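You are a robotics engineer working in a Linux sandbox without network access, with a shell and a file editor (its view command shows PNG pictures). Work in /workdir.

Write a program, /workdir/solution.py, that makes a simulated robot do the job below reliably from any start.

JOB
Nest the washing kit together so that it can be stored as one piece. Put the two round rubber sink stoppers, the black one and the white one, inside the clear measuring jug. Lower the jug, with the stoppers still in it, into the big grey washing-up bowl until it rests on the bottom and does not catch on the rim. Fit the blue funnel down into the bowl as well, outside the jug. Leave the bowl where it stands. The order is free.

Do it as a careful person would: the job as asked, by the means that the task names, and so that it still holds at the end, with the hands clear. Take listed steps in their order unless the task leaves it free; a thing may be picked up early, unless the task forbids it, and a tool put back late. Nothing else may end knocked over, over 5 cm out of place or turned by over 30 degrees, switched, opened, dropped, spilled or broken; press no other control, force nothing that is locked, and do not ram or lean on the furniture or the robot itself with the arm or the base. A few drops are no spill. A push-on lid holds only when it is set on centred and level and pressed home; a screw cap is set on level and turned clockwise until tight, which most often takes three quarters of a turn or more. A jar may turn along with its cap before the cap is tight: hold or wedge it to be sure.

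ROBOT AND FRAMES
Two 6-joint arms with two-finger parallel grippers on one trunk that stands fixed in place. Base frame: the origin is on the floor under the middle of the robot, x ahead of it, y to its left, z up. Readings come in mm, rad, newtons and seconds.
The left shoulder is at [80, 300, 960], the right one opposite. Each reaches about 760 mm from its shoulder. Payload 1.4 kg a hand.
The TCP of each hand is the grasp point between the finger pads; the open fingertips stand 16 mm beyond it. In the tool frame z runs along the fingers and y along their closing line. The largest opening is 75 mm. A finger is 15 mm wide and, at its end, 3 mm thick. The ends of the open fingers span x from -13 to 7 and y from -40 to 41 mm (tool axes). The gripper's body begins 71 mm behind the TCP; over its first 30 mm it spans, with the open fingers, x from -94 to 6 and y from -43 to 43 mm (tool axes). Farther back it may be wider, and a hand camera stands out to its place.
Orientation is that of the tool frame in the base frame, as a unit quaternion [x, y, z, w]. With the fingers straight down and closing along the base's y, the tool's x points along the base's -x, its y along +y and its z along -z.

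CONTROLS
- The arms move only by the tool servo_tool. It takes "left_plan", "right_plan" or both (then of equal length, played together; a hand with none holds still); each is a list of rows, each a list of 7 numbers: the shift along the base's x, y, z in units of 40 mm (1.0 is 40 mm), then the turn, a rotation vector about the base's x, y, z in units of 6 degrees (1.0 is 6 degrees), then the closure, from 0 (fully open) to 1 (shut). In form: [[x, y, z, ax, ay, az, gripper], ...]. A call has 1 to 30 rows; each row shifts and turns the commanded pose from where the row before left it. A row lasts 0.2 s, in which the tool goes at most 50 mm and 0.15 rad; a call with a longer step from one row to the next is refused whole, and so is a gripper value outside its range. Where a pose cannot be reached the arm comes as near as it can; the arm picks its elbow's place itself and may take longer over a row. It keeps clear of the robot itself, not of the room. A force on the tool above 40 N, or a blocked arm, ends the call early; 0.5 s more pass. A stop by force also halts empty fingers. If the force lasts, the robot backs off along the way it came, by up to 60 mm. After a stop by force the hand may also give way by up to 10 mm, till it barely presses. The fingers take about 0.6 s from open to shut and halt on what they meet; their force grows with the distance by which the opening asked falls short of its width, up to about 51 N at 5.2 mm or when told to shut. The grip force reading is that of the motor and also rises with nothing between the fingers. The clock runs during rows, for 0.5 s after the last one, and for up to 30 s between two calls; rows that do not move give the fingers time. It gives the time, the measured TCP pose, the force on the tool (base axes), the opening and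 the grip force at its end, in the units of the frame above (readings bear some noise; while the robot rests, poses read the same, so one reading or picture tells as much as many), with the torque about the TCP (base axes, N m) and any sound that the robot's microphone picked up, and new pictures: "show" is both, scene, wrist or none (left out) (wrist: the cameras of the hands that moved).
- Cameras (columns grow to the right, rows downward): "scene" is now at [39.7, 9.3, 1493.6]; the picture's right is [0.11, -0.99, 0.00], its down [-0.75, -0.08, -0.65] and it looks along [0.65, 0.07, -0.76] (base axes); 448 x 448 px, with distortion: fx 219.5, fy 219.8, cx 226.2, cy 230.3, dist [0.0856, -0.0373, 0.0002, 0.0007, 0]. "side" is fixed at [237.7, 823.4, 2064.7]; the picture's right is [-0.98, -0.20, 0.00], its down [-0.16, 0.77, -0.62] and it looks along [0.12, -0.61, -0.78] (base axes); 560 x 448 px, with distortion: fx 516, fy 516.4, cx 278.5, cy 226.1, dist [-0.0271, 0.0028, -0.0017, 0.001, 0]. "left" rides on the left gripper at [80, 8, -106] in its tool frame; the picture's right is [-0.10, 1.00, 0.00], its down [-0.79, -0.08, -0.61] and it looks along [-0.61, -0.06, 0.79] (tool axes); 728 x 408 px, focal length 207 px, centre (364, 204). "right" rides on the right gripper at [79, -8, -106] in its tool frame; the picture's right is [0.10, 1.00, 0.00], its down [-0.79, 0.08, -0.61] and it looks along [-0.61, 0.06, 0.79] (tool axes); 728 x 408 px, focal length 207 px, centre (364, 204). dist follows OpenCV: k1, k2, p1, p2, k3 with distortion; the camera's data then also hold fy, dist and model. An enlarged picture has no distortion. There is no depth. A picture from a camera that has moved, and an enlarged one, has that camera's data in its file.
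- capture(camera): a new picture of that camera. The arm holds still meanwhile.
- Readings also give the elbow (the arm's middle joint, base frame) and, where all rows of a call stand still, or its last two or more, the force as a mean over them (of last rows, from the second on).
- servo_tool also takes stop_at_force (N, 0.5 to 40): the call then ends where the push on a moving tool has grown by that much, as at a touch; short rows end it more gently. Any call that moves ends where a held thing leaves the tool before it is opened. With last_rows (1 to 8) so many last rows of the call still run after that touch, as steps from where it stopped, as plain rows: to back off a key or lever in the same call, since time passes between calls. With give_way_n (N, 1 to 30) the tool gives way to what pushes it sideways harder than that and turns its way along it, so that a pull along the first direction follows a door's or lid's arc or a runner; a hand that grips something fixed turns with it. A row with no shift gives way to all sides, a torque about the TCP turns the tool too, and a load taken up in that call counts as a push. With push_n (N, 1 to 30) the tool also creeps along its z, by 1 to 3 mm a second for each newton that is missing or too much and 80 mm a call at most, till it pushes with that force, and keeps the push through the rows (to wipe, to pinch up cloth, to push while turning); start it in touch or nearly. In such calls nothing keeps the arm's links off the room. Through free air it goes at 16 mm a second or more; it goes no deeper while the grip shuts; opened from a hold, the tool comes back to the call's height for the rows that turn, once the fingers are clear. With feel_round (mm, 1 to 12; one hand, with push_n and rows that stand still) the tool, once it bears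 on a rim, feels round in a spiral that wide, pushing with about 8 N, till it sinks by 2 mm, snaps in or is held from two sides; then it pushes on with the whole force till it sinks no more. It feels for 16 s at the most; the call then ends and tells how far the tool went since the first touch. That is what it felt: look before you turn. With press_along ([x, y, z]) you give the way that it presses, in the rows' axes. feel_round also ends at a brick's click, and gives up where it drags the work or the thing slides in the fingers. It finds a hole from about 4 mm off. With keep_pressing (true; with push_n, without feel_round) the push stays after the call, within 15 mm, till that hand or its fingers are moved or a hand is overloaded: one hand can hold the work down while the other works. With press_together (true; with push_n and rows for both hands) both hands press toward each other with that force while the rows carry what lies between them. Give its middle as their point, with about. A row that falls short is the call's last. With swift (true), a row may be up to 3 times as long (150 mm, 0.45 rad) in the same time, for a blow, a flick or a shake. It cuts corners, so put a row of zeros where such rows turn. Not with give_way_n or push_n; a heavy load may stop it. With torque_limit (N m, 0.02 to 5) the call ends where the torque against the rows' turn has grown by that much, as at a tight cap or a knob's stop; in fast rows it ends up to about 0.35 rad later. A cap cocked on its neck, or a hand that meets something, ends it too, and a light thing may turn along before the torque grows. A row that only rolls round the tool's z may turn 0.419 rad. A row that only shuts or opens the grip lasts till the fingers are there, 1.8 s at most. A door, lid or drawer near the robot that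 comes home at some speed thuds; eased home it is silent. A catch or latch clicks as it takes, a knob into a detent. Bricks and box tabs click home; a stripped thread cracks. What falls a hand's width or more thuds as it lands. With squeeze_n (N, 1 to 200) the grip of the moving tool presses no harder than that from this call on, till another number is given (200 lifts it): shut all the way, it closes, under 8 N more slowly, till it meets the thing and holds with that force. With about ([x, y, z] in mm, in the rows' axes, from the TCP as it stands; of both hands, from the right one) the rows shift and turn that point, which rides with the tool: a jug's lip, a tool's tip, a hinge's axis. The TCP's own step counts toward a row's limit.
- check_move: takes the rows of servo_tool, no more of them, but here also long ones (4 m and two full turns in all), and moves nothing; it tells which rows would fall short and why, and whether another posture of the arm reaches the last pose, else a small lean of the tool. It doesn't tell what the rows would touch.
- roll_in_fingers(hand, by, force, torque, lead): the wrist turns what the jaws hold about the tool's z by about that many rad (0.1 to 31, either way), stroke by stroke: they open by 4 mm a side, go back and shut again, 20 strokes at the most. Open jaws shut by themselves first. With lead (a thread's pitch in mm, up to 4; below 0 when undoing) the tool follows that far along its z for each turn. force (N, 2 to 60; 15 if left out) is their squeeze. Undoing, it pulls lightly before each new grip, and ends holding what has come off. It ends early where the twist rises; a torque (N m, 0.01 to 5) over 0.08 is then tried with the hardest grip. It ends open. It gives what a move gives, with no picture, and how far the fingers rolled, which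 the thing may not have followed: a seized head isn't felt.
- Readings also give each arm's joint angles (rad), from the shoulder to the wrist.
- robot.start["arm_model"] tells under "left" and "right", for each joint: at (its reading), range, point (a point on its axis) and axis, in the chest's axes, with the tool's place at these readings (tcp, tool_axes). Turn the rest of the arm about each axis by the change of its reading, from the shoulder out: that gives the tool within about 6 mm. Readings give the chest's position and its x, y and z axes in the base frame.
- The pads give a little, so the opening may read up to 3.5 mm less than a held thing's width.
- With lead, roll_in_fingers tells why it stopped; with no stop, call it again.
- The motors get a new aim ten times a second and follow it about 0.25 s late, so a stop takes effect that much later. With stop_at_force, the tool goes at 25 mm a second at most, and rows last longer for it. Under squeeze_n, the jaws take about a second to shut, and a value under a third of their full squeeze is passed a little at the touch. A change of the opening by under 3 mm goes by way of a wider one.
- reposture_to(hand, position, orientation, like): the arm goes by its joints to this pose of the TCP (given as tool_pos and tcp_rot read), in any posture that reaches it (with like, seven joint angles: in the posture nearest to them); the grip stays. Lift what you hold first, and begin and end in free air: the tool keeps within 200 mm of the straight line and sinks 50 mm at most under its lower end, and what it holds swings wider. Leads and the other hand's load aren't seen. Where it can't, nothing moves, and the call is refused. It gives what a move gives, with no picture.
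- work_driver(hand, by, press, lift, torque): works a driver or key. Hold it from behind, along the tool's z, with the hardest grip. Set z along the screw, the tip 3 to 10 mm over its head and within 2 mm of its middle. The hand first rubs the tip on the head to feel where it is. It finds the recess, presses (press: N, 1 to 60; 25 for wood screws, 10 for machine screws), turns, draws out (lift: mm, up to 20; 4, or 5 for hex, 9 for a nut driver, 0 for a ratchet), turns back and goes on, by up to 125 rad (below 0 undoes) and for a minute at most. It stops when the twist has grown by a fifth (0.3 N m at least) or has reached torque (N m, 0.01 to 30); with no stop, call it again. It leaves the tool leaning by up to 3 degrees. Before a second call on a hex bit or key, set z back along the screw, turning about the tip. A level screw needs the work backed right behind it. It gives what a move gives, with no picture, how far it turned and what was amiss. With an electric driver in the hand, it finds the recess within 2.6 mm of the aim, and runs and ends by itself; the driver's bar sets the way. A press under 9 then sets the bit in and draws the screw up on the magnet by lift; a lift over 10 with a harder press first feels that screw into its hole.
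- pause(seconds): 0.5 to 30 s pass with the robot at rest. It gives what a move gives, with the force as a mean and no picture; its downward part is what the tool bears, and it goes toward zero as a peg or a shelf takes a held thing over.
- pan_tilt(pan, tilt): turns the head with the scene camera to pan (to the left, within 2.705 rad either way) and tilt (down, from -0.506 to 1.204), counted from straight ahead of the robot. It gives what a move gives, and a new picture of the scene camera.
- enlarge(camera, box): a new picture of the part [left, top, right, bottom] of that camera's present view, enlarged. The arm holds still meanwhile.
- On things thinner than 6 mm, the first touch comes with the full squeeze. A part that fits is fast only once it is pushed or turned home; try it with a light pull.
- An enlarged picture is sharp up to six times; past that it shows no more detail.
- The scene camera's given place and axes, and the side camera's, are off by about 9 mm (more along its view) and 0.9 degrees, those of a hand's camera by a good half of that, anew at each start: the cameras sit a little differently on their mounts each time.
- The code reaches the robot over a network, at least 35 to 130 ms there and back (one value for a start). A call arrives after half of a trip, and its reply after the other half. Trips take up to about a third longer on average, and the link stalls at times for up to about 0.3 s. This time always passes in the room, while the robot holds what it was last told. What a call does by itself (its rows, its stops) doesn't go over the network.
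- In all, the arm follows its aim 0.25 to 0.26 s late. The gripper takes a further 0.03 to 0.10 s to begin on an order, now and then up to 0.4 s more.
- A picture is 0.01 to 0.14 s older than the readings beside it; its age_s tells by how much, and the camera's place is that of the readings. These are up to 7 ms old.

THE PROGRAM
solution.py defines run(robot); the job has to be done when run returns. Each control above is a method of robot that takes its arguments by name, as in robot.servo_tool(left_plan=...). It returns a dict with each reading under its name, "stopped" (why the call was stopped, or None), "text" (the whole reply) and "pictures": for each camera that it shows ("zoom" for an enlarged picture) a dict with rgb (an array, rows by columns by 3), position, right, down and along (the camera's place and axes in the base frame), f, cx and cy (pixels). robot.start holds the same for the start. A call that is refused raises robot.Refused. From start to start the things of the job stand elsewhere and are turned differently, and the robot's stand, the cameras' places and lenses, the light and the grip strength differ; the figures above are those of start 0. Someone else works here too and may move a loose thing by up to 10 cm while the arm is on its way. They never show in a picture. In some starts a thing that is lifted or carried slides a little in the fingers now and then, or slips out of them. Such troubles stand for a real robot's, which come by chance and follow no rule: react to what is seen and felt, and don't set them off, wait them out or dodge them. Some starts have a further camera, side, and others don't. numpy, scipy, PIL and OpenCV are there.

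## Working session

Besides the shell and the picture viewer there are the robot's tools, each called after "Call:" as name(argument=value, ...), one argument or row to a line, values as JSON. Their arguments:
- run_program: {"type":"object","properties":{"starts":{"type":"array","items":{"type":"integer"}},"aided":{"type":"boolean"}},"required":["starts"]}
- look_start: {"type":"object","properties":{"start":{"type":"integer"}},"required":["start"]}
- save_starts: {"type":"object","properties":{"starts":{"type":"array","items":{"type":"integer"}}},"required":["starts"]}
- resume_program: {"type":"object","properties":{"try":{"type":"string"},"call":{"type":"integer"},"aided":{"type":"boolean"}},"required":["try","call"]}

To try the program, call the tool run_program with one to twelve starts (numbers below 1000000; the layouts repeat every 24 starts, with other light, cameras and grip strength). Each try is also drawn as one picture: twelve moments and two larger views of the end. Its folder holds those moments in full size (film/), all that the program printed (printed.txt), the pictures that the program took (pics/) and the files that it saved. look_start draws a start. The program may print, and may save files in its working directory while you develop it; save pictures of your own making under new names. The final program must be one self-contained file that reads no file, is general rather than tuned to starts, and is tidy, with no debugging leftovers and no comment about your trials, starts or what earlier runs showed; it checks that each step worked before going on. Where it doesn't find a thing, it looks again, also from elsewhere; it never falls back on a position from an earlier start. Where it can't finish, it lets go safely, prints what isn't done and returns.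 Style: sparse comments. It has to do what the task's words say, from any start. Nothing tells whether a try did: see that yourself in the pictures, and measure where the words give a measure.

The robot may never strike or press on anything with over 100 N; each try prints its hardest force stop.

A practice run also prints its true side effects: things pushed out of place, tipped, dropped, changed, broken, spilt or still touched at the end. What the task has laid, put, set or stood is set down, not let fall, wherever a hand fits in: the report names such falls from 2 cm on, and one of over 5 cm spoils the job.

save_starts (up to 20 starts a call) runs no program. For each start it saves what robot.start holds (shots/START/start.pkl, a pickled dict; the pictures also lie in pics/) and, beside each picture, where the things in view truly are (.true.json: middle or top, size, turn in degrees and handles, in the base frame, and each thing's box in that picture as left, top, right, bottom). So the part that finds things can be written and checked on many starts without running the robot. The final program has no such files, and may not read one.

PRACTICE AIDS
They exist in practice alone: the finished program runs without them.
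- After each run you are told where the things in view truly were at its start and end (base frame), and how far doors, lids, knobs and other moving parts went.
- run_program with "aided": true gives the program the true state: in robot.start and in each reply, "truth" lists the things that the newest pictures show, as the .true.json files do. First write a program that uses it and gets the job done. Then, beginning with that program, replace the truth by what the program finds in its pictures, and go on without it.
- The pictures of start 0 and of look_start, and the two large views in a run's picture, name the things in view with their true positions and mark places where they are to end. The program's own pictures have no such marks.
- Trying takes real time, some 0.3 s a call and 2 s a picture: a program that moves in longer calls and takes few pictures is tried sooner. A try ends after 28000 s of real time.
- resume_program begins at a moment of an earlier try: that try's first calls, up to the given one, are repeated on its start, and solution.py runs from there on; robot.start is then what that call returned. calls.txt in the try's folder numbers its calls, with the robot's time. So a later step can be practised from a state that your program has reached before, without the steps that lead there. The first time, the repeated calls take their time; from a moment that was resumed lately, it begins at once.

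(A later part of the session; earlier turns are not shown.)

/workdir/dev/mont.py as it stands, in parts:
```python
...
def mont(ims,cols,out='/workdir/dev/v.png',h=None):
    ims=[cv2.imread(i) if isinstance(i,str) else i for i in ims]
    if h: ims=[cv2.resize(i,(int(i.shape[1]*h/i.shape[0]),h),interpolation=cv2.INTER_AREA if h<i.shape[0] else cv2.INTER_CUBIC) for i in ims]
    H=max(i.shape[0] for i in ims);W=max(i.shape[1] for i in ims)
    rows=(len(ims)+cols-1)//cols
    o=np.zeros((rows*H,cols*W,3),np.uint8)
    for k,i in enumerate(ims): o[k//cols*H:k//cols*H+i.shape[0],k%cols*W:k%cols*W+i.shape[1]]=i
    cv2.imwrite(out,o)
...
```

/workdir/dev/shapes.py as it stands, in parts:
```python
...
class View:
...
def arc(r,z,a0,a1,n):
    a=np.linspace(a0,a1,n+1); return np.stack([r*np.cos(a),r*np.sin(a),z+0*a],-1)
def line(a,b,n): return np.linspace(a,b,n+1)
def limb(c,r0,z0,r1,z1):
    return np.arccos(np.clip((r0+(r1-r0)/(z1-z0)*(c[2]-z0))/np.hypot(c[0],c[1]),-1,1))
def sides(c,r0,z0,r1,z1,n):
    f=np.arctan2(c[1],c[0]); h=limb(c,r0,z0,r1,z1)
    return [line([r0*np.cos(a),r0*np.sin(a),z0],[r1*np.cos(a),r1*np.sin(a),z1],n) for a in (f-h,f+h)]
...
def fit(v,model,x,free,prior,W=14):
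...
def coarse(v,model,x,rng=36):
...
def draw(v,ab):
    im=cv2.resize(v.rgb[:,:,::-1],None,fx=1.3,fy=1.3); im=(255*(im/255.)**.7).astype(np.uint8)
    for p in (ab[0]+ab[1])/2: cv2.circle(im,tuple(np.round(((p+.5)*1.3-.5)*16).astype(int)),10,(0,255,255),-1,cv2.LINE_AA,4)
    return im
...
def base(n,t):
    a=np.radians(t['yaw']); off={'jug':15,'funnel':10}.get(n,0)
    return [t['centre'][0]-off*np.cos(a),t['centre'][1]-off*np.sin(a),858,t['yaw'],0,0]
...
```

```bash
cd /workdir/dev; cat > t5.py <<'E'
from shapes import *
def jug2(c,s):
    r0,r1,rb,rs,ws,hx0,hx1,ha,hb,zi,ri=s; f=np.arctan2(c[1],c[0]); h=limb(c,r0,0,r1,145)
    a=np.linspace(-np.pi,np.pi,61); r=59.5+rs*np.exp(-((np.pi-abs(a))/np.radians(ws))**2)
    rim=np.stack([r*np.cos(a),r*np.sin(a),144.5+0*a],-1)
    out=[rim,arc(rb,0,f-h+.15,f+h-.15,24),arc(ri,zi,f+2,f+4.3,12),*sides(c,r0,5,r1,115,20)]
    g=np.arctan2(c[1],c[0]-95); u=np.array([-np.sin(g),np.cos(g)]); e=np.sign(u)*[ha,hb]+3*u
    for k in (-1,1): out.append(line([hx0+k*e[0],k*e[1],45],[hx1+k*e[0],k*e[1],110],10))
    return out
def fun2(c,s):
    z0,r1,r2,r3,r4,zt=s; f=np.arctan2(c[1],c[0]); h=limb(c,57,0,57,1); k=limb(c,r1,15,r2,65)
    return [arc(57.5,0,f-h,f+h,30),arc(57.5,z0,f+h,f+k,4),arc(57.5,z0,f-k,f-h,4),*sides(c,r1,15,r2,65,14),*sides(c,r3,85,r4,122,8),arc(r4,zt,f+1.6,f+4.7,5)]
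ims=[]
for n,model,s0 in (('jug',jug2,[51,58.2,50.6,12,18,93.5,95.3,1.5,7,4,49]),('funnel',fun2,[5,50.5,13.6,7.7,6.1,125])):
  for which in (0,2):
    res=[]
    for s in (1,4,5,6,8,10,14,19):
        log=pickle.load(open(f'../runs/005_start{s}/log.pkl','rb'))
        cam,tag,r,p,T=[l for l in log if l[1]==n][which]
        v=View(p,n=='funnel'); b=base(n,T[n]); x=coarse(v,model,b+s0,45)
        x,q,ab=fit(v,model,x,[0,1,2,3,4,5],[20,20,20,3,3,3],W=16)
        x,q,ab=fit(v,model,x,list(range(6+len(s0))),[20,20,20,3,1,1]+[2]*len(s0),W=7)
        res.append(x[6:])
        if s in (4,10): ims.append(draw(v,ab)[:,170:780] if which else draw(v,ab))
    print(n,which,'median',np.median(res,0),'sd',np.std(res,0))
mont(ims,4,h=480)
E
python3 t5.py
```

```text
jug 0 median [50.7 58.2 50.5 12.3 17.6 92.8 95.2  1.   6.7  4.  47.8] sd [0.2 0.3 0.4 0.6 0.6 0.7 0.5 0.6 0.5 0.3 0.2]
jug 2 median [50.9 57.3 50.4 11.3 17.9 92.8 95.3  1.   6.8  3.4 48. ] sd [0.5 0.7 0.4 1.5 1.2 1.  0.8 0.8 0.2 1.1 0.7]
funnel 0 median [  6.4  49.9  13.5   7.7   6.1 125.3] sd [0.3 0.2 0.1 0.  0.1 0.3]
funnel 2 median [  6.3  50.   13.5   7.8   6.  125. ] sd [0.2 0.2 0.1 0.1 0.1 0.2]
```

View /workdir/dev/v.png

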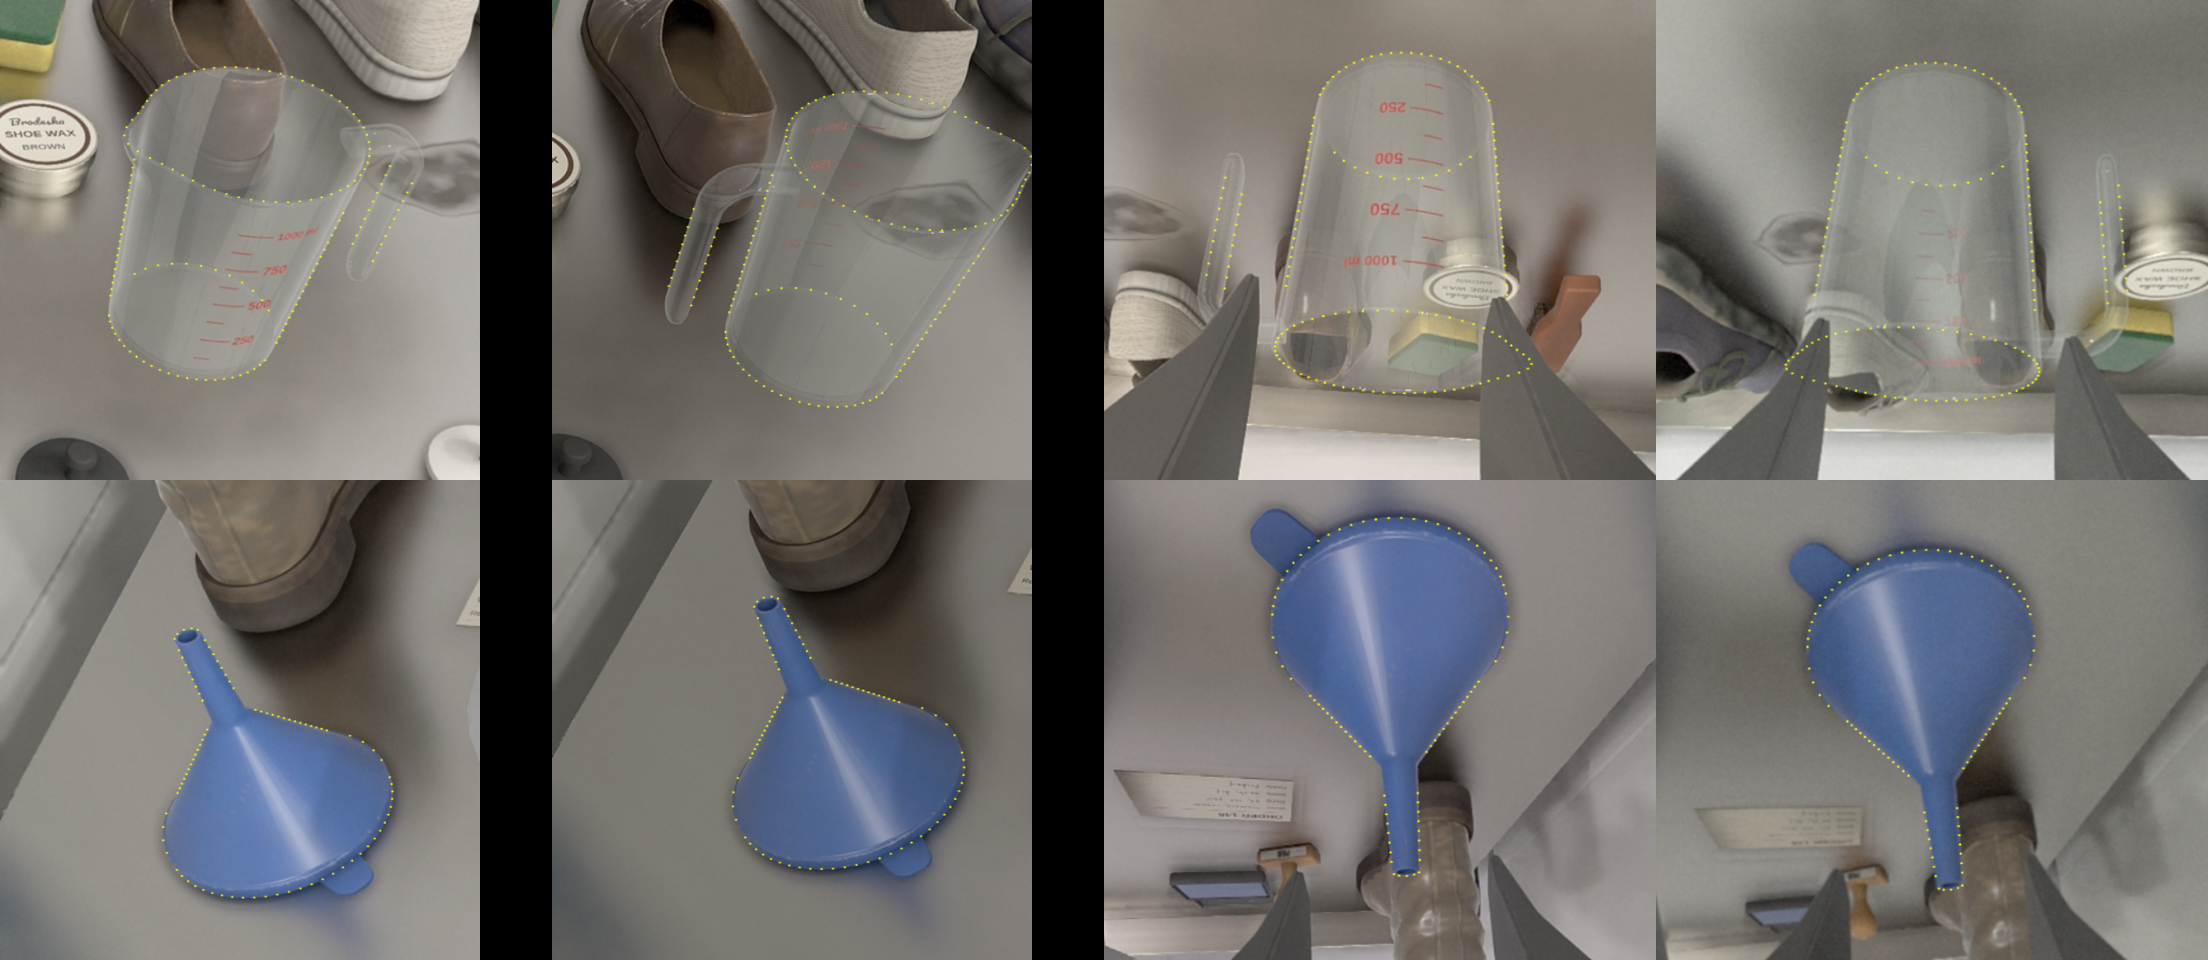

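```bash
cd /workdir && ls . dev runs && cat dev/kin.py && cat dev/exp.py && cat dev/common.py dev/mont.py
```

```text
.:
dev
pics
runs
shots
solution.py
start0

dev:
common.py
exp.py
kin.py
mont.py
shapes.py
t1.py
t2.py
t3.py
t4.py
t5.py
v.png
v2.png

runs:
002_start0
003_start0
004_start0
005_start1
005_start10
005_start12
005_start14
005_start19
005_start4
005_start5
005_start6
005_start8
import numpy as np, cv2, pickle
from scipy.spatial.transform import Rotation as Rot

SIDE = {"left": 1.0, "right": -1.0}
UPPER, FORE, LINK, ELBOW_BEND = 264.0, 252.3, 73.8, 0.2404
WRIST = np.array([-43.9, 0.0, -166.4])

def tool_rot(yaw, tilt, roll=0.0):
    """Fingers down, leaning forward by tilt toward the heading yaw."""
    yaw, tilt, roll = np.broadcast_arrays(yaw, tilt, roll)
    e = np.stack([yaw, np.pi - tilt, roll], -1)
    return Rot.from_euler("ZYZ", e.reshape(-1, 3)).as_matrix().reshape(e.shape[:-1] + (3, 3))

def ik(hand, p, R):
    s = SIDE[hand]
    w = p + R @ WRIST - np.array([60.0, 300.0 * s, 960.0])
    az = np.arctan2(w[..., 1], w[..., 0])
    out = np.stack([np.cos(az), np.sin(az), 0 * az], -1)
    n = np.stack([-np.sin(az), np.cos(az), 0 * az], -1)
    z = R[..., 2]
    pitch = np.arctan2((z * out).sum(-1), z[..., 2]) % (2*np.pi)
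    r = np.hypot(w[..., 0], w[..., 1]) - 20.0 - LINK * np.sin(pitch)
    h = w[..., 2] - LINK * np.cos(pitch)
    d = np.hypot(r, h)
    bend = np.arccos(np.clip((d * d - UPPER**2 - FORE**2) / (2 * UPPER * FORE), -1, 1))
    q2 = np.arctan2(r, h) - np.arctan2(FORE * np.sin(bend), UPPER + FORE * np.cos(bend))
    q3 = bend + ELBOW_BEND
    q4 = pitch - q2 - q3
    q5 = np.pi / 2 + s * np.arcsin(np.clip((z * n).sum(-1), -1, 1))
    q6 = -s*np.arctan2((R[..., 0] * n).sum(-1), (R[..., 1] * n).sum(-1))
    return np.stack([-s * az, q2, q3, q4, q5, q6], -1), d

def fk(model, q7):
    p=np.array(model['tcp']); R=np.array(model['tool_axes']).T
    for j in range(6,-1,-1):
        a=np.array(model['axis'][j]); 
        if not a.any(): continue
        M=Rot.from_rotvec(a/np.linalg.norm(a)*(q7[j]-model['at'][j])).as_matrix(); c=np.array(model['point'][j])
        p=c+M@(p-c); R=M@R
    return p+[0,0,960],R
def proj(p, X):
    d=np.asarray(X,float)-p['position']
    x,y,z=d@p['right'],d@p['down'],d@p['along']
    x,y=x/z,y/z
    k=p.get('dist',np.zeros(5)); r2=x*x+y*y; s=1+k[0]*r2+k[1]*r2*r2
    return np.array([p['cx']+p['f']*x*s,p['cy']+p.get('fy',p['f'])*y*s]),z
D=np.radians
NAMES={'black sink stopper':'black','white sink stopper':'white','measuring jug':'jug','washing up bowl':'bowl','funnel':'funnel'}
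np.set_printoptions(precision=1,suppress=True)
class X:
    def __init__(s,robot):
        s.robot=robot; s.r=robot.start; s.log=[]; s.T={}; s.P=dict(robot.start['pictures']); s.upd(robot.start)
        s.cmd={h:s.pose(h) for h in SIDE}; s.g={h:0 for h in SIDE}
    def upd(s,r):
        for t in r.get('truth',[]):
            if t['name'] in NAMES: s.T[NAMES[t['name']]]=t
        s.P.update(r['pictures'])
    def pose(s,h): return np.array(s.r[h+'_tool_pos']),Rot.from_quat(s.r[h+'_tcp_rot']).as_matrix()
    def move(s,h,p,R=None,g=None,step=25,**kw):
        p0,R0=s.cmd[h]; R=R0 if R is None else R; p=p0 if p is None else p
        if g is not None: s.g[h]=g
        d=np.array(p)-p0; w=Rot.from_matrix(R@R0.T).as_rotvec()
        n=int(min(30,max(1,np.ceil(np.linalg.norm(d)/step),np.ceil(np.linalg.norm(w)/0.1))))
        r=s.robot.servo_tool(**{h+'_plan':[[*(d/n/40),*(np.degrees(w)/n/6),s.g[h]]]*n},**kw)
        s.cmd[h]=(np.array(p,float),R); s.r=r; s.upd(r)
        pm,Rm=s.pose(h); short=[v for k,v in r.items() if 'reach' in k]
        print(h,r['time_s'],np.array(p),'err',pm-p,np.degrees(Rot.from_matrix(Rm@R.T).as_rotvec()),r[h+'_ft_force'],r[h+'_gripper_width'],r[h+'_grip_force'],r['stopped'],short,{k:v for k,v in r.items() if not k.startswith(('left','right','chest','head','time','truth','pic','text','stopped'))})
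        if r['stopped'] or short: s.cmd[h]=(pm,Rm)
    def zoom(s,cam,X,r,tag=''):
        p=s.P[cam];u,z=proj(p,X); h=r*p['f']/z
        res=s.robot.enlarge(camera=cam,box=[int(u[0]-h),int(u[1]-h),int(u[0]+h),int(u[1]+h)]); s.upd(res)
        s.log.append((cam,tag,{k:v for k,v in s.r.items() if k!='pictures'},res['pictures']['zoom'],dict(s.T)))
    def cap(s,cam,tag=''):
        res=s.robot.capture(camera=cam); s.upd(res)
        s.log.append((cam,tag,{k:v for k,v in s.r.items() if k!='pictures'},res['pictures'][cam],dict(s.T)))
    def jug(s):
        t=s.T['jug']; a=D(t['yaw']); return np.array(t['centre'][:2])-15*np.array([np.cos(a),np.sin(a)])
    def save(s): pickle.dump(s.log,open('log.pkl','wb'))
import json,glob,pickle,os,numpy as np
NAMES={'black sink stopper':'black','white sink stopper':'white','measuring jug':'jug','washing up bowl':'bowl','funnel':'funnel'}
def truth(s):
    T={}
    for f in glob.glob(f'/workdir/shots/{s}/pics/*.true.json'):
        for t in json.load(open(f))['things']: T[NAMES.get(t['name'],t['name'])]=t
    return T
def start(s): return pickle.load(open(f'/workdir/shots/{s}/start.pkl','rb'))
import sys,cv2,numpy as np
def mont(ims,cols,out='/workdir/dev/v.png',h=None):
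    ims=[cv2.imread(i) if isinstance(i,str) else i for i in ims]
    if h: ims=[cv2.resize(i,(int(i.shape[1]*h/i.shape[0]),h),interpolation=cv2.INTER_AREA if h<i.shape[0] else cv2.INTER_CUBIC) for i in ims]
    H=max(i.shape[0] for i in ims);W=max(i.shape[1] for i in ims)
    rows=(len(ims)+cols-1)//cols
    o=np.zeros((rows*H,cols*W,3),np.uint8)
    for k,i in enumerate(ims): o[k//cols*H:k//cols*H+i.shape[0],k%cols*W:k%cols*W+i.shape[1]]=i
    cv2.imwrite(out,o)
if __name__=='__main__':
    mont(sys.argv[3:],int(sys.argv[1]),h=int(sys.argv[2]) or None)
```

```bash
cd /workdir && cat dev/shapes.py dev/t3.py dev/t4.py dev/t5.py && cat solution.py | tail -80
```

```text
from kin import *; from mont import mont
from scipy.ndimage import gaussian_filter1d
np.set_printoptions(precision=1,suppress=True,linewidth=200)
class View:
    def __init__(s,pic,blue=False):
        s.C=np.array(pic['position'],float); s.M=np.array([pic['right'],pic['down'],pic['along']],float); s.f=pic['f']; s.c=np.array([pic['cx'],pic['cy']])-0.5
        s.rgb=pic['rgb']; im=pic['rgb'].astype(np.float32)
        s.g=im[...,2]-im[...,0] if blue else im.mean(2)
    def proj(s,X):
        d=(X-s.C)@s.M.T; return s.c+s.f*d[...,:2]/d[...,2:]
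def arc(r,z,a0,a1,n):
    a=np.linspace(a0,a1,n+1); return np.stack([r*np.cos(a),r*np.sin(a),z+0*a],-1)
def line(a,b,n): return np.linspace(a,b,n+1)
def limb(c,r0,z0,r1,z1):
    return np.arccos(np.clip((r0+(r1-r0)/(z1-z0)*(c[2]-z0))/np.hypot(c[0],c[1]),-1,1))
def sides(c,r0,z0,r1,z1,n):
    f=np.arctan2(c[1],c[0]); h=limb(c,r0,z0,r1,z1)
    return [line([r0*np.cos(a),r0*np.sin(a),z0],[r1*np.cos(a),r1*np.sin(a),z1],n) for a in (f-h,f+h)]
def stopper(c,s):
    z0,z1,rh,zh0,zh1=s; f=np.arctan2(c[1],c[0]); h=limb(c,31,0,31,1)
    return [arc(30.7,z0,f-h,f+h,24),arc(30.7,z1,f+h,f+2.7,10),arc(30.7,z1,f-2.7,f-h,10),arc(rh,zh1,f+1.3,f+2*np.pi-1.3,8),arc(rh,zh0,f-1.5,f+1.5,6)]
def funnel(c,s):
    z0,r1,z1,r2,z2,r3,r4=s; f=np.arctan2(c[1],c[0]); h=limb(c,57,0,57,1)
    return [arc(57.5,z0,f-h,f+h,30),*sides(c,r1,15,r2,65,14),*sides(c,r3,85,r4,122,8),arc(r4,125,f+1.6,f+4.7,5)]
def jug(c,s):
    r0,r1,rb,zb,rs,ws,hx0,hx1,hw=s; f=np.arctan2(c[1],c[0]); h=limb(c,r0,0,r1,145)
    a=np.linspace(-np.pi,np.pi,61); r=59.5+rs*np.exp(-((np.pi-abs(a))/np.radians(ws))**2)
    rim=np.stack([r*np.cos(a),r*np.sin(a),144.5+0*a],-1)
    out=[rim,arc(rb,zb,f-h+.15,f+h-.15,24),*sides(c,r0,5,r1,115,20)]
    g=np.arctan2(c[1],c[0]-95); u=np.array([-np.sin(g),np.cos(g)]); ax=np.array([5.,hw]); e=ax**2*u/np.linalg.norm(ax*u)
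    for k in (-1,1): out.append(line([hx0+k*e[0],k*e[1],45],[hx1+k*e[0],k*e[1],110],10))
    return out
def rrect(a,b,r,z,n=8,m=8):
    out=[]
    for k,(sx,sy) in enumerate(((1,1),(-1,1),(-1,-1),(1,-1))):
        out.append(arc(r,z,k*np.pi/2,(k+1)*np.pi/2,n)+[sx*(a-r),sy*(b-r),0])
    return np.vstack([np.vstack([out[k][:-1],line(out[k][-1],out[(k+1)%4][0],m)[:-1]]) for k in range(4)]+[out[0][:1]])
def bowl(c,s):
    ro,w,ri,zl,db,rb,dib,rib=s
    def seg(P,keep):
        return [P[i:i+2] for i in range(len(P)-1) if keep[i]]
    P=rrect(180,160,80,150); d=np.diff(P,axis=0); n=np.stack([d[:,1],-d[:,0]],-1); n/=np.linalg.norm(n,axis=1)[:,None]
    v=np.round(c[:2]/50)*50 if 0 else C0[:2]; face=((v-P[:-1,:2])*n).sum(1)/np.linalg.norm(v)
    return seg(rrect(180,160,ro,150),face<-0.1)+seg(rrect(180,160,ro,zl),face>0.2)+[rrect(180-w,160-w,ri,150)]+seg(rrect(180-db,160-db,rb,1),face>0.4)+seg(rrect(180-dib,160-dib,rib,5),face<-0.6)
def fit(v,model,x,free,prior,W=14):
    global C0
    def pts(x):
        R=Rot.from_rotvec(np.radians([x[4],x[5],0])).as_matrix()@Rot.from_euler('z',x[3],degrees=True).as_matrix()
        cs=model((v.C-x[:3])@R,x[6:]); A=np.vstack([c[:-1] for c in cs]);B=np.vstack([c[1:] for c in cs])
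        return v.proj(A@R.T+x[:3]),v.proj(B@R.T+x[:3])
    x=np.array(x,float); x0=x.copy(); C0=(v.C-x[:3])@Rot.from_euler('z',x[3],degrees=True).as_matrix()
    for sig in (W/2,W/3,W/5,2,1.5,1.2,1):
        a,b=pts(x); t=b-a; L=np.linalg.norm(t,axis=1)[:,None]; n=np.stack([t[:,1],-t[:,0]],-1)/L; m=(a+b)/2
        d=np.arange(-W-2,W+2.1,.5); k=np.linspace(-.4,.4,5)
        U=(m[:,None,None]+n[:,None,None]*d[None,:,None,None]+t[:,None,None]*k[None,None,:,None]).astype(np.float32).reshape(len(m),-1,2)
        P=cv2.remap(v.g,U[...,0],U[...,1],cv2.INTER_LINEAR,borderMode=cv2.BORDER_REPLICATE).reshape(len(m),len(d),-1).mean(2)
        G=abs(gaussian_filter1d(P,1.6,axis=1,order=1))*2
        pk=(G>=np.roll(G,1,1))&(G>np.roll(G,-1,1)); S=pk*G**2/(G**2+4)*np.sqrt(G/(G+10))
        J=np.stack([((sum(pts(x+np.eye(len(x))[i]*.05))/2-m)*n).sum(1)/.05 for i in free],1)
        dx=np.zeros(len(free))
        for it in range(6):
            r=d[None]-(J@dx)[:,None]; w=S*np.exp(-r*r/2/sig**2); ws=w.sum(1); tgt=(w*d).sum(1)/(ws+1e-9); wt=ws/(ws+.08)
            Pm=np.diag(sig**2/np.array(prior,float)**2)
            dx=np.linalg.solve((J.T*wt)@J+Pm,(J.T*wt)@tgt-Pm@(x-x0)[free])
        x[free]+=dx
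    return x,wt.mean(),pts(x)
def coarse(v,model,x,rng=36):
    gx=cv2.Sobel(cv2.GaussianBlur(v.g,(0,0),1.5),-1,1,0)/8;gy=cv2.Sobel(cv2.GaussianBlur(v.g,(0,0),1.5),-1,0,1)/8
    global C0
    x=np.array(x,float); R=Rot.from_euler('z',x[3],degrees=True).as_matrix(); C0=(v.C-x[:3])@R
    cs=model(C0,x[6:]); A=np.vstack([c[:-1] for c in cs])@R.T+x[:3];B=np.vstack([c[1:] for c in cs])@R.T+x[:3]
    g=np.arange(-rng,rng+.1,1); o=np.stack([*np.meshgrid(g,g),np.zeros((len(g),)*2)],-1).reshape(-1,1,3)
    a,b=v.proj(A+o),v.proj(B+o); t=b-a; t/=np.linalg.norm(t,axis=-1,keepdims=True); m=((a+b)/2).astype(np.float32)
    X=cv2.remap(gx,m[...,0],m[...,1],cv2.INTER_LINEAR);Y=cv2.remap(gy,m[...,0],m[...,1],cv2.INTER_LINEAR)
    gn=X*t[...,1]-Y*t[...,0]; gt=X*t[...,0]+Y*t[...,1]
    sc=(gn**2/(gn**2+8*gt**2+2)).mean(1); x[:3]+=o[sc.argmax(),0]; return x
def draw(v,ab):
    im=cv2.resize(v.rgb[:,:,::-1],None,fx=1.3,fy=1.3); im=(255*(im/255.)**.7).astype(np.uint8)
    for p in (ab[0]+ab[1])/2: cv2.circle(im,tuple(np.round(((p+.5)*1.3-.5)*16).astype(int)),10,(0,255,255),-1,cv2.LINE_AA,4)
    return im
INIT={'jug':(jug,[50,58,49,1,11,17,93,95,9]),'black':(stopper,[10,14,8,30,36]),'white':(stopper,[10,14,8,30,36]),'funnel':(funnel,[1,52,0,16,0,8,5.5]),'bowl':(bowl,[80,17,63,143,42,45,46,42])}
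def base(n,t):
    a=np.radians(t['yaw']); off={'jug':15,'funnel':10}.get(n,0)
    return [t['centre'][0]-off*np.cos(a),t['centre'][1]-off*np.sin(a),858,t['yaw'],0,0]
if __name__=='__main__':
    ims=[]
    for n,(model,s0) in INIT.items():
        res=[]
        for s in (1,4,5,6,8,10,14,19):
            log=pickle.load(open(f'../runs/005_start{s}/log.pkl','rb'))
            cam,tag,r,p,T=[l for l in log if l[0]=='scene' and l[1]==n][0]
            v=View(p,n=='funnel'); b=base(n,T[n]); x=coarse(v,model,b+s0)
            x,q,ab=fit(v,model,x,[0,1,2,3]+list(range(6,6+len(s0))),[20,20,10,3]+[3]*len(s0),W=10)
            print(n,s,'%.2f'%q,x[:4]-b[:4],x[6:]); res.append(x[6:])
            if s in (4,14): ims.append(draw(v,ab))
        print('   median',np.median(res,0))
    mont(ims,4)
from shapes import *; from common import *
def toolview(p,r,h):
    v=View(p); R=Rot.from_quat(r[h+'_tcp_rot']).as_matrix(); v.C=(v.C-r[h+'_tool_pos'])@R; v.M=v.M@R; return v
d=start(8); v=toolview(d['pictures']['right'],d,'right')
def bp(u,ax,val):
    u=(np.array(u)-[780,516])/2+[170,150]; ray=np.append((u-v.c)/v.f,1)@v.M; return v.C+ray*(val-v.C[ax])/ray[ax]
if __name__=='__main__':
    for u in [(1072,559),(1030,613),(975,651),(918,693),(860,778),(1294,578),(1335,630),(1400,688),(1460,738),(1488,777)]: print(bp(u,0,7))
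    for u,y in [((1074,580),-37.5),((1055,750),-37.5),((1281,600),37.5),((1284,810),37.5)]: print(bp(u,1,y))
ZS=[15,4,-6,-13,-22,-32,-43]
def fingers(c,s,w=37.45):
    out=[]
    for k in (-1,1):
        P=np.array([[7,k*(w+s[i]),z] for i,z in enumerate(ZS)])
        out+=[line(P[i],P[i+1],3) for i in range(len(P)-1)]
        out.append(line([-4,k*(w+s[7]),14],[-40,k*(w+s[8]),-20],12))
        out.append(line([7,k*(w+0.2),s[9]],[7,k*(w+2),s[9]],2))
    return out
if __name__=='__main__':
    S=np.array([2.4,4.3,6,8,12.5,17.5,23,0,0,18.])
    for rep in range(3):
        X=[];ims=[]
        for s in os.listdir('../shots'):
            d=start(s)
            for h in SIDE:
                v=toolview(d['pictures'][h],d,h); best=None
                for dz in (-8,0,8):
                    x=coarse(v,fingers,[0,0,dz,0,0,0,*S],14)
                    x,q,ab=fit(v,fingers,x,[0,1,2,3,4,5],[6,6,6,.4,.4,.4],W=7)
                    if best is None or q>best[1]: best=x,q
                x,q,ab=fit(v,fingers,best[0],list(range(16)),[2,2,2,.3,.3,.3]+[1]*10,W=5)
                X.append([*x,q,SIDE[h],*v.C])
                if len(ims)<6: ims.append(draw(v,ab)[200:430,240:720])
        X=np.array(X); ok=X[:,16]>np.percentile(X[:,16],15); np.set_printoptions(precision=2)
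        print('q',np.percentile(X[:,16],[0,15,50]),'mean',X[ok,:6].mean(0),'sd',X[ok,:6].std(0),'y*side',(X[ok,1]*X[ok,17]).mean()); S=np.median(X[ok,6:16],0); print(S)
        print(X[X[:,17]>0,18:].mean(0),X[X[:,17]>0,18:].std(0))
    mont(ims,3,h=330)
from t3 import *
FS=[2.57,4.65,6.4,8.76,12.8,16.9,21.7,-1.54,1.27,18.0]
def calib(p,r,h):
    v=toolview(p,r,h); w=r[h+'_gripper_width']/2; best=None
    m=lambda c,s:[P-[0,0,5.2] for P in fingers(c,s,w)]
    for dz in (-8,0,8):
        x=coarse(v,m,[0,0,dz,0,0,0,*FS],14)
        x,q,ab=fit(v,m,x,[0,1,2,3,4,5],[6,6,6,.4,.4,.4],W=7)
        if best is None or q>best[1]: best=x,q
    return best[0][:6]
S={'jug':[51,58.2,50.6,0,12,18,93.5,95.3,11],'black':[8.9,12.7,8.6,31.6,36.5],'white':[8.9,12.7,8.6,31.6,36.5],'funnel':[0,50.5,0,13.6,0,7.7,6.1]}
for s in (1,4,5,6,8,10,14,19):
    log=pickle.load(open(f'../runs/005_start{s}/log.pkl','rb')); d=start(s)
    for n in S:
        L=[l for l in log if l[0]!='scene' and l[1]==n]
        cam,tag,r,p,T=L[1]; model=INIT[n][0]
        c0=calib(d['pictures'][cam],d,cam); c=calib(L[0][3],r,cam)
        R=Rot.from_quat(r[cam+'_tcp_rot']).as_matrix(); tcp=np.array(r[cam+'_tool_pos'])
        v=View(p,n=='funnel'); v.C=v.C-R@c[:3]
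        b=np.array(base(n,T[n])); x=coarse(v,model,[*b,*S[n]],45)
        x,q,ab=fit(v,model,x,[0,1,2,3,4,5],[20,20,20,3,3,3],W=16)
        x,q,ab=fit(v,model,x,[0,1,2,3,4,5],[20,20,20,3,3,3],W=8)
        E=Rot.from_rotvec(np.radians([x[4],x[5],0])).as_matrix()
        print(s,'%6s %.2f'%(n,q),'cal',c[:3],(c-c0)[:3],'raw',x[:3]-b[:3],'tilt',x[4:6],'levelled',tcp+E.T@(x[:3]-tcp)-b[:3])
from shapes import *
def jug2(c,s):
    r0,r1,rb,rs,ws,hx0,hx1,ha,hb,zi,ri=s; f=np.arctan2(c[1],c[0]); h=limb(c,r0,0,r1,145)
    a=np.linspace(-np.pi,np.pi,61); r=59.5+rs*np.exp(-((np.pi-abs(a))/np.radians(ws))**2)
    rim=np.stack([r*np.cos(a),r*np.sin(a),144.5+0*a],-1)
    out=[rim,arc(rb,0,f-h+.15,f+h-.15,24),arc(ri,zi,f+2,f+4.3,12),*sides(c,r0,5,r1,115,20)]
    g=np.arctan2(c[1],c[0]-95); u=np.array([-np.sin(g),np.cos(g)]); e=np.sign(u)*[ha,hb]+3*u
    for k in (-1,1): out.append(line([hx0+k*e[0],k*e[1],45],[hx1+k*e[0],k*e[1],110],10))
    return out
def fun2(c,s):
    z0,r1,r2,r3,r4,zt=s; f=np.arctan2(c[1],c[0]); h=limb(c,57,0,57,1); k=limb(c,r1,15,r2,65)
    return [arc(57.5,0,f-h,f+h,30),arc(57.5,z0,f+h,f+k,4),arc(57.5,z0,f-k,f-h,4),*sides(c,r1,15,r2,65,14),*sides(c,r3,85,r4,122,8),arc(r4,zt,f+1.6,f+4.7,5)]
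ims=[]
for n,model,s0 in (('jug',jug2,[51,58.2,50.6,12,18,93.5,95.3,1.5,7,4,49]),('funnel',fun2,[5,50.5,13.6,7.7,6.1,125])):
  for which in (0,2):
    res=[]
    for s in (1,4,5,6,8,10,14,19):
        log=pickle.load(open(f'../runs/005_start{s}/log.pkl','rb'))
        cam,tag,r,p,T=[l for l in log if l[1]==n][which]
        v=View(p,n=='funnel'); b=base(n,T[n]); x=coarse(v,model,b+s0,45)
        x,q,ab=fit(v,model,x,[0,1,2,3,4,5],[20,20,20,3,3,3],W=16)
        x,q,ab=fit(v,model,x,list(range(6+len(s0))),[20,20,20,3,1,1]+[2]*len(s0),W=7)
        res.append(x[6:])
        if s in (4,10): ims.append(draw(v,ab)[:,170:780] if which else draw(v,ab))
    print(n,which,'median',np.median(res,0),'sd',np.std(res,0))
mont(ims,4,h=480)
    s = SIDE[hand]
    w = p + R @ WRIST - np.array([60.0, 300.0 * s, 960.0])
    az = np.arctan2(w[..., 1], w[..., 0])
    out = np.stack([np.cos(az), np.sin(az), 0 * az], -1)
    n = np.stack([-np.sin(az), np.cos(az), 0 * az], -1)
    z = R[..., 2]
    pitch = np.arctan2((z * out).sum(-1), z[..., 2]) % (2*np.pi)
    r = np.hypot(w[..., 0], w[..., 1]) - 20.0 - LINK * np.sin(pitch)
    h = w[..., 2] - LINK * np.cos(pitch)
    d = np.hypot(r, h)
    bend = np.arccos(np.clip((d * d - UPPER**2 - FORE**2) / (2 * UPPER * FORE), -1, 1))
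    q2 = np.arctan2(r, h) - np.arctan2(FORE * np.sin(bend), UPPER + FORE * np.cos(bend))
    q3 = bend + ELBOW_BEND
    q4 = pitch - q2 - q3
    q5 = np.pi / 2 + s * np.arcsin(np.clip((z * n).sum(-1), -1, 1))
    q6 = -s*np.arctan2((R[..., 0] * n).sum(-1), (R[..., 1] * n).sum(-1))
    return np.stack([-s * az, q2, q3, q4, q5, q6], -1), d

def fk(model, q7):
    p=np.array(model['tcp']); R=np.array(model['tool_axes']).T
    for j in range(6,-1,-1):
        a=np.array(model['axis'][j]); 
        if not a.any(): continue
        M=Rot.from_rotvec(a/np.linalg.norm(a)*(q7[j]-model['at'][j])).as_matrix(); c=np.array(model['point'][j])
        p=c+M@(p-c); R=M@R
    return p+[0,0,960],R
def proj(p, X):
    d=np.asarray(X,float)-p['position']
    x,y,z=d@p['right'],d@p['down'],d@p['along']
    x,y=x/z,y/z
    k=p.get('dist',np.zeros(5)); r2=x*x+y*y; s=1+k[0]*r2+k[1]*r2*r2
    return np.array([p['cx']+p['f']*x*s,p['cy']+p.get('fy',p['f'])*y*s]),z
D=np.radians
NAMES={'black sink stopper':'black','white sink stopper':'white','measuring jug':'jug','washing up bowl':'bowl','funnel':'funnel'}
np.set_printoptions(precision=1,suppress=True)
class X:
    def __init__(s,robot):
        s.robot=robot; s.r=robot.start; s.log=[]; s.T={}; s.P=dict(robot.start['pictures']); s.upd(robot.start)
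        s.cmd={h:s.pose(h) for h in SIDE}; s.g={h:0 for h in SIDE}
    def upd(s,r):
        for t in r.get('truth',[]):
            if t['name'] in NAMES: s.T[NAMES[t['name']]]=t
        s.P.update(r['pictures'])
    def pose(s,h): return np.array(s.r[h+'_tool_pos']),Rot.from_quat(s.r[h+'_tcp_rot']).as_matrix()
    def move(s,h,p,R=None,g=None,step=25,**kw):
        p0,R0=s.cmd[h]; R=R0 if R is None else R; p=p0 if p is None else p
        if g is not None: s.g[h]=g
        d=np.array(p)-p0; w=Rot.from_matrix(R@R0.T).as_rotvec()
        n=int(min(30,max(1,np.ceil(np.linalg.norm(d)/step),np.ceil(np.linalg.norm(w)/0.1))))
        r=s.robot.servo_tool(**{h+'_plan':[[*(d/n/40),*(np.degrees(w)/n/6),s.g[h]]]*n},**kw)
        s.cmd[h]=(np.array(p,float),R); s.r=r; s.upd(r)
        pm,Rm=s.pose(h); short=[v for k,v in r.items() if 'reach' in k]
        print(h,r['time_s'],np.array(p),'err',pm-p,np.degrees(Rot.from_matrix(Rm@R.T).as_rotvec()),r[h+'_ft_force'],r[h+'_gripper_width'],r[h+'_grip_force'],r['stopped'],short,{k:v for k,v in r.items() if not k.startswith(('left','right','chest','head','time','truth','pic','text','stopped'))})
        if r['stopped'] or short: s.cmd[h]=(pm,Rm)
    def zoom(s,cam,X,r,tag=''):
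        p=s.P[cam];u,z=proj(p,X); h=r*p['f']/z
        res=s.robot.enlarge(camera=cam,box=[int(u[0]-h),int(u[1]-h),int(u[0]+h),int(u[1]+h)]); s.upd(res)
        s.log.append((cam,tag,{k:v for k,v in s.r.items() if k!='pictures'},res['pictures']['zoom'],dict(s.T)))
    def cap(s,cam,tag=''):
        res=s.robot.capture(camera=cam); s.upd(res)
        s.log.append((cam,tag,{k:v for k,v in s.r.items() if k!='pictures'},res['pictures'][cam],dict(s.T)))
    def jug(s):
        t=s.T['jug']; a=D(t['yaw']); return np.array(t['centre'][:2])-15*np.array([np.cos(a),np.sin(a)])
    def save(s): pickle.dump(s.log,open('log.pkl','wb'))
def run(robot):
    import io,contextlib
    with contextlib.redirect_stdout(io.StringIO()):
        x=X(robot)
        for h,s in SIDE.items():
            p,R=x.cmd[h]
            x.move(h,[min(p[0],340),p[1],985],R)
            x.move(h,[230,480*s,1050],tool_rot(s*D(46),D(35)))
        x.upd(robot.pan_tilt(pan=0,tilt=0.85)); x.cap('scene','full')
        for y in (-340,30,380): x.zoom('scene',[600,y,900],290,'over')
        for n,r in (('jug',140),('black',75),('white',75),('funnel',120),('bowl',270)): x.zoom('scene',x.T[n]['centre'],r,n)
        for h,n,back,z,tl in (('right','jug',170,1060,35),('right','white',50,960,30),('right','black',50,960,30),('left','funnel',70,1020,40)):
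            c=x.T[n]['centre']; a=np.arctan2(c[1]-300*SIDE[h],c[0]-60)
            x.move(h,[c[0]-back*np.cos(a),c[1]-back*np.sin(a),z],tool_rot(a,D(tl)),0.3); x.cap(h,n)
            x.zoom(h,c,{'jug':130,'funnel':110}.get(n,70),n)
        x.save()
```

```bash
cd /workdir && ls runs/005_start1 runs/005_start1/pics | head -60; cat runs/005_start1/calls.txt | head -30; cd dev; python -c "
import pickle,numpy as np
from mont import mont
ims=[]
for s in (1,4,5,8,10,14):
    log=pickle.load(open(f'../runs/005_start{s}/log.pkl','rb'))
    for l in log[:4]: ims.append(l[3]['rgb'][:,:,::-1].copy())
mont(ims[:16],4)
"
```

```text
runs/005_start1:
calls.txt
film
film.png
log.pkl
pics
printed.txt
solution.py

runs/005_start1/pics:
000_left.json
000_left.png
000_right.json
000_right.png
000_scene.json
000_scene.png
000_side.json
000_side.png
006_scene.json
006_scene.png
007_scene.json
007_scene.png
008_zoom.json
008_zoom.png
009_zoom.json
009_zoom.png
010_zoom.json
010_zoom.png
011_zoom.json
011_zoom.png
012_zoom.json
012_zoom.png
013_zoom.json
013_zoom.png
014_zoom.json
014_zoom.png
015_zoom.json
015_zoom.png
017_right.json
017_right.png
018_zoom.json
018_zoom.png
021_right.json
021_right.png
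022_zoom.json
022_zoom.png
024_right.json
024_right.png
025_zoom.json
025_zoom.png
028_left.json
028_left.png
029_zoom.json
029_zoom.png
1 1.6 s servo_tool
2 4.1 s servo_tool
3 5.7 s servo_tool
4 8.4 s servo_tool
5 9.6 s pan_tilt
6 9.6 s capture
7 9.7 s enlarge
8 9.7 s enlarge
9 9.8 s enlarge
10 9.8 s enlarge
11 9.9 s enlarge
12 9.9 s enlarge
13 10.0 s enlarge
14 10.0 s enlarge
15 13.5 s servo_tool
16 13.5 s capture
17 13.6 s enlarge
18 15.5 s servo_tool
19 15.6 s capture
20 15.6 s enlarge
21 17.9 s servo_tool
22 17.9 s capture
23 18.0 s enlarge
24 21.8 s servo_tool
25 21.8 s capture
26 21.9 s enlarge
```

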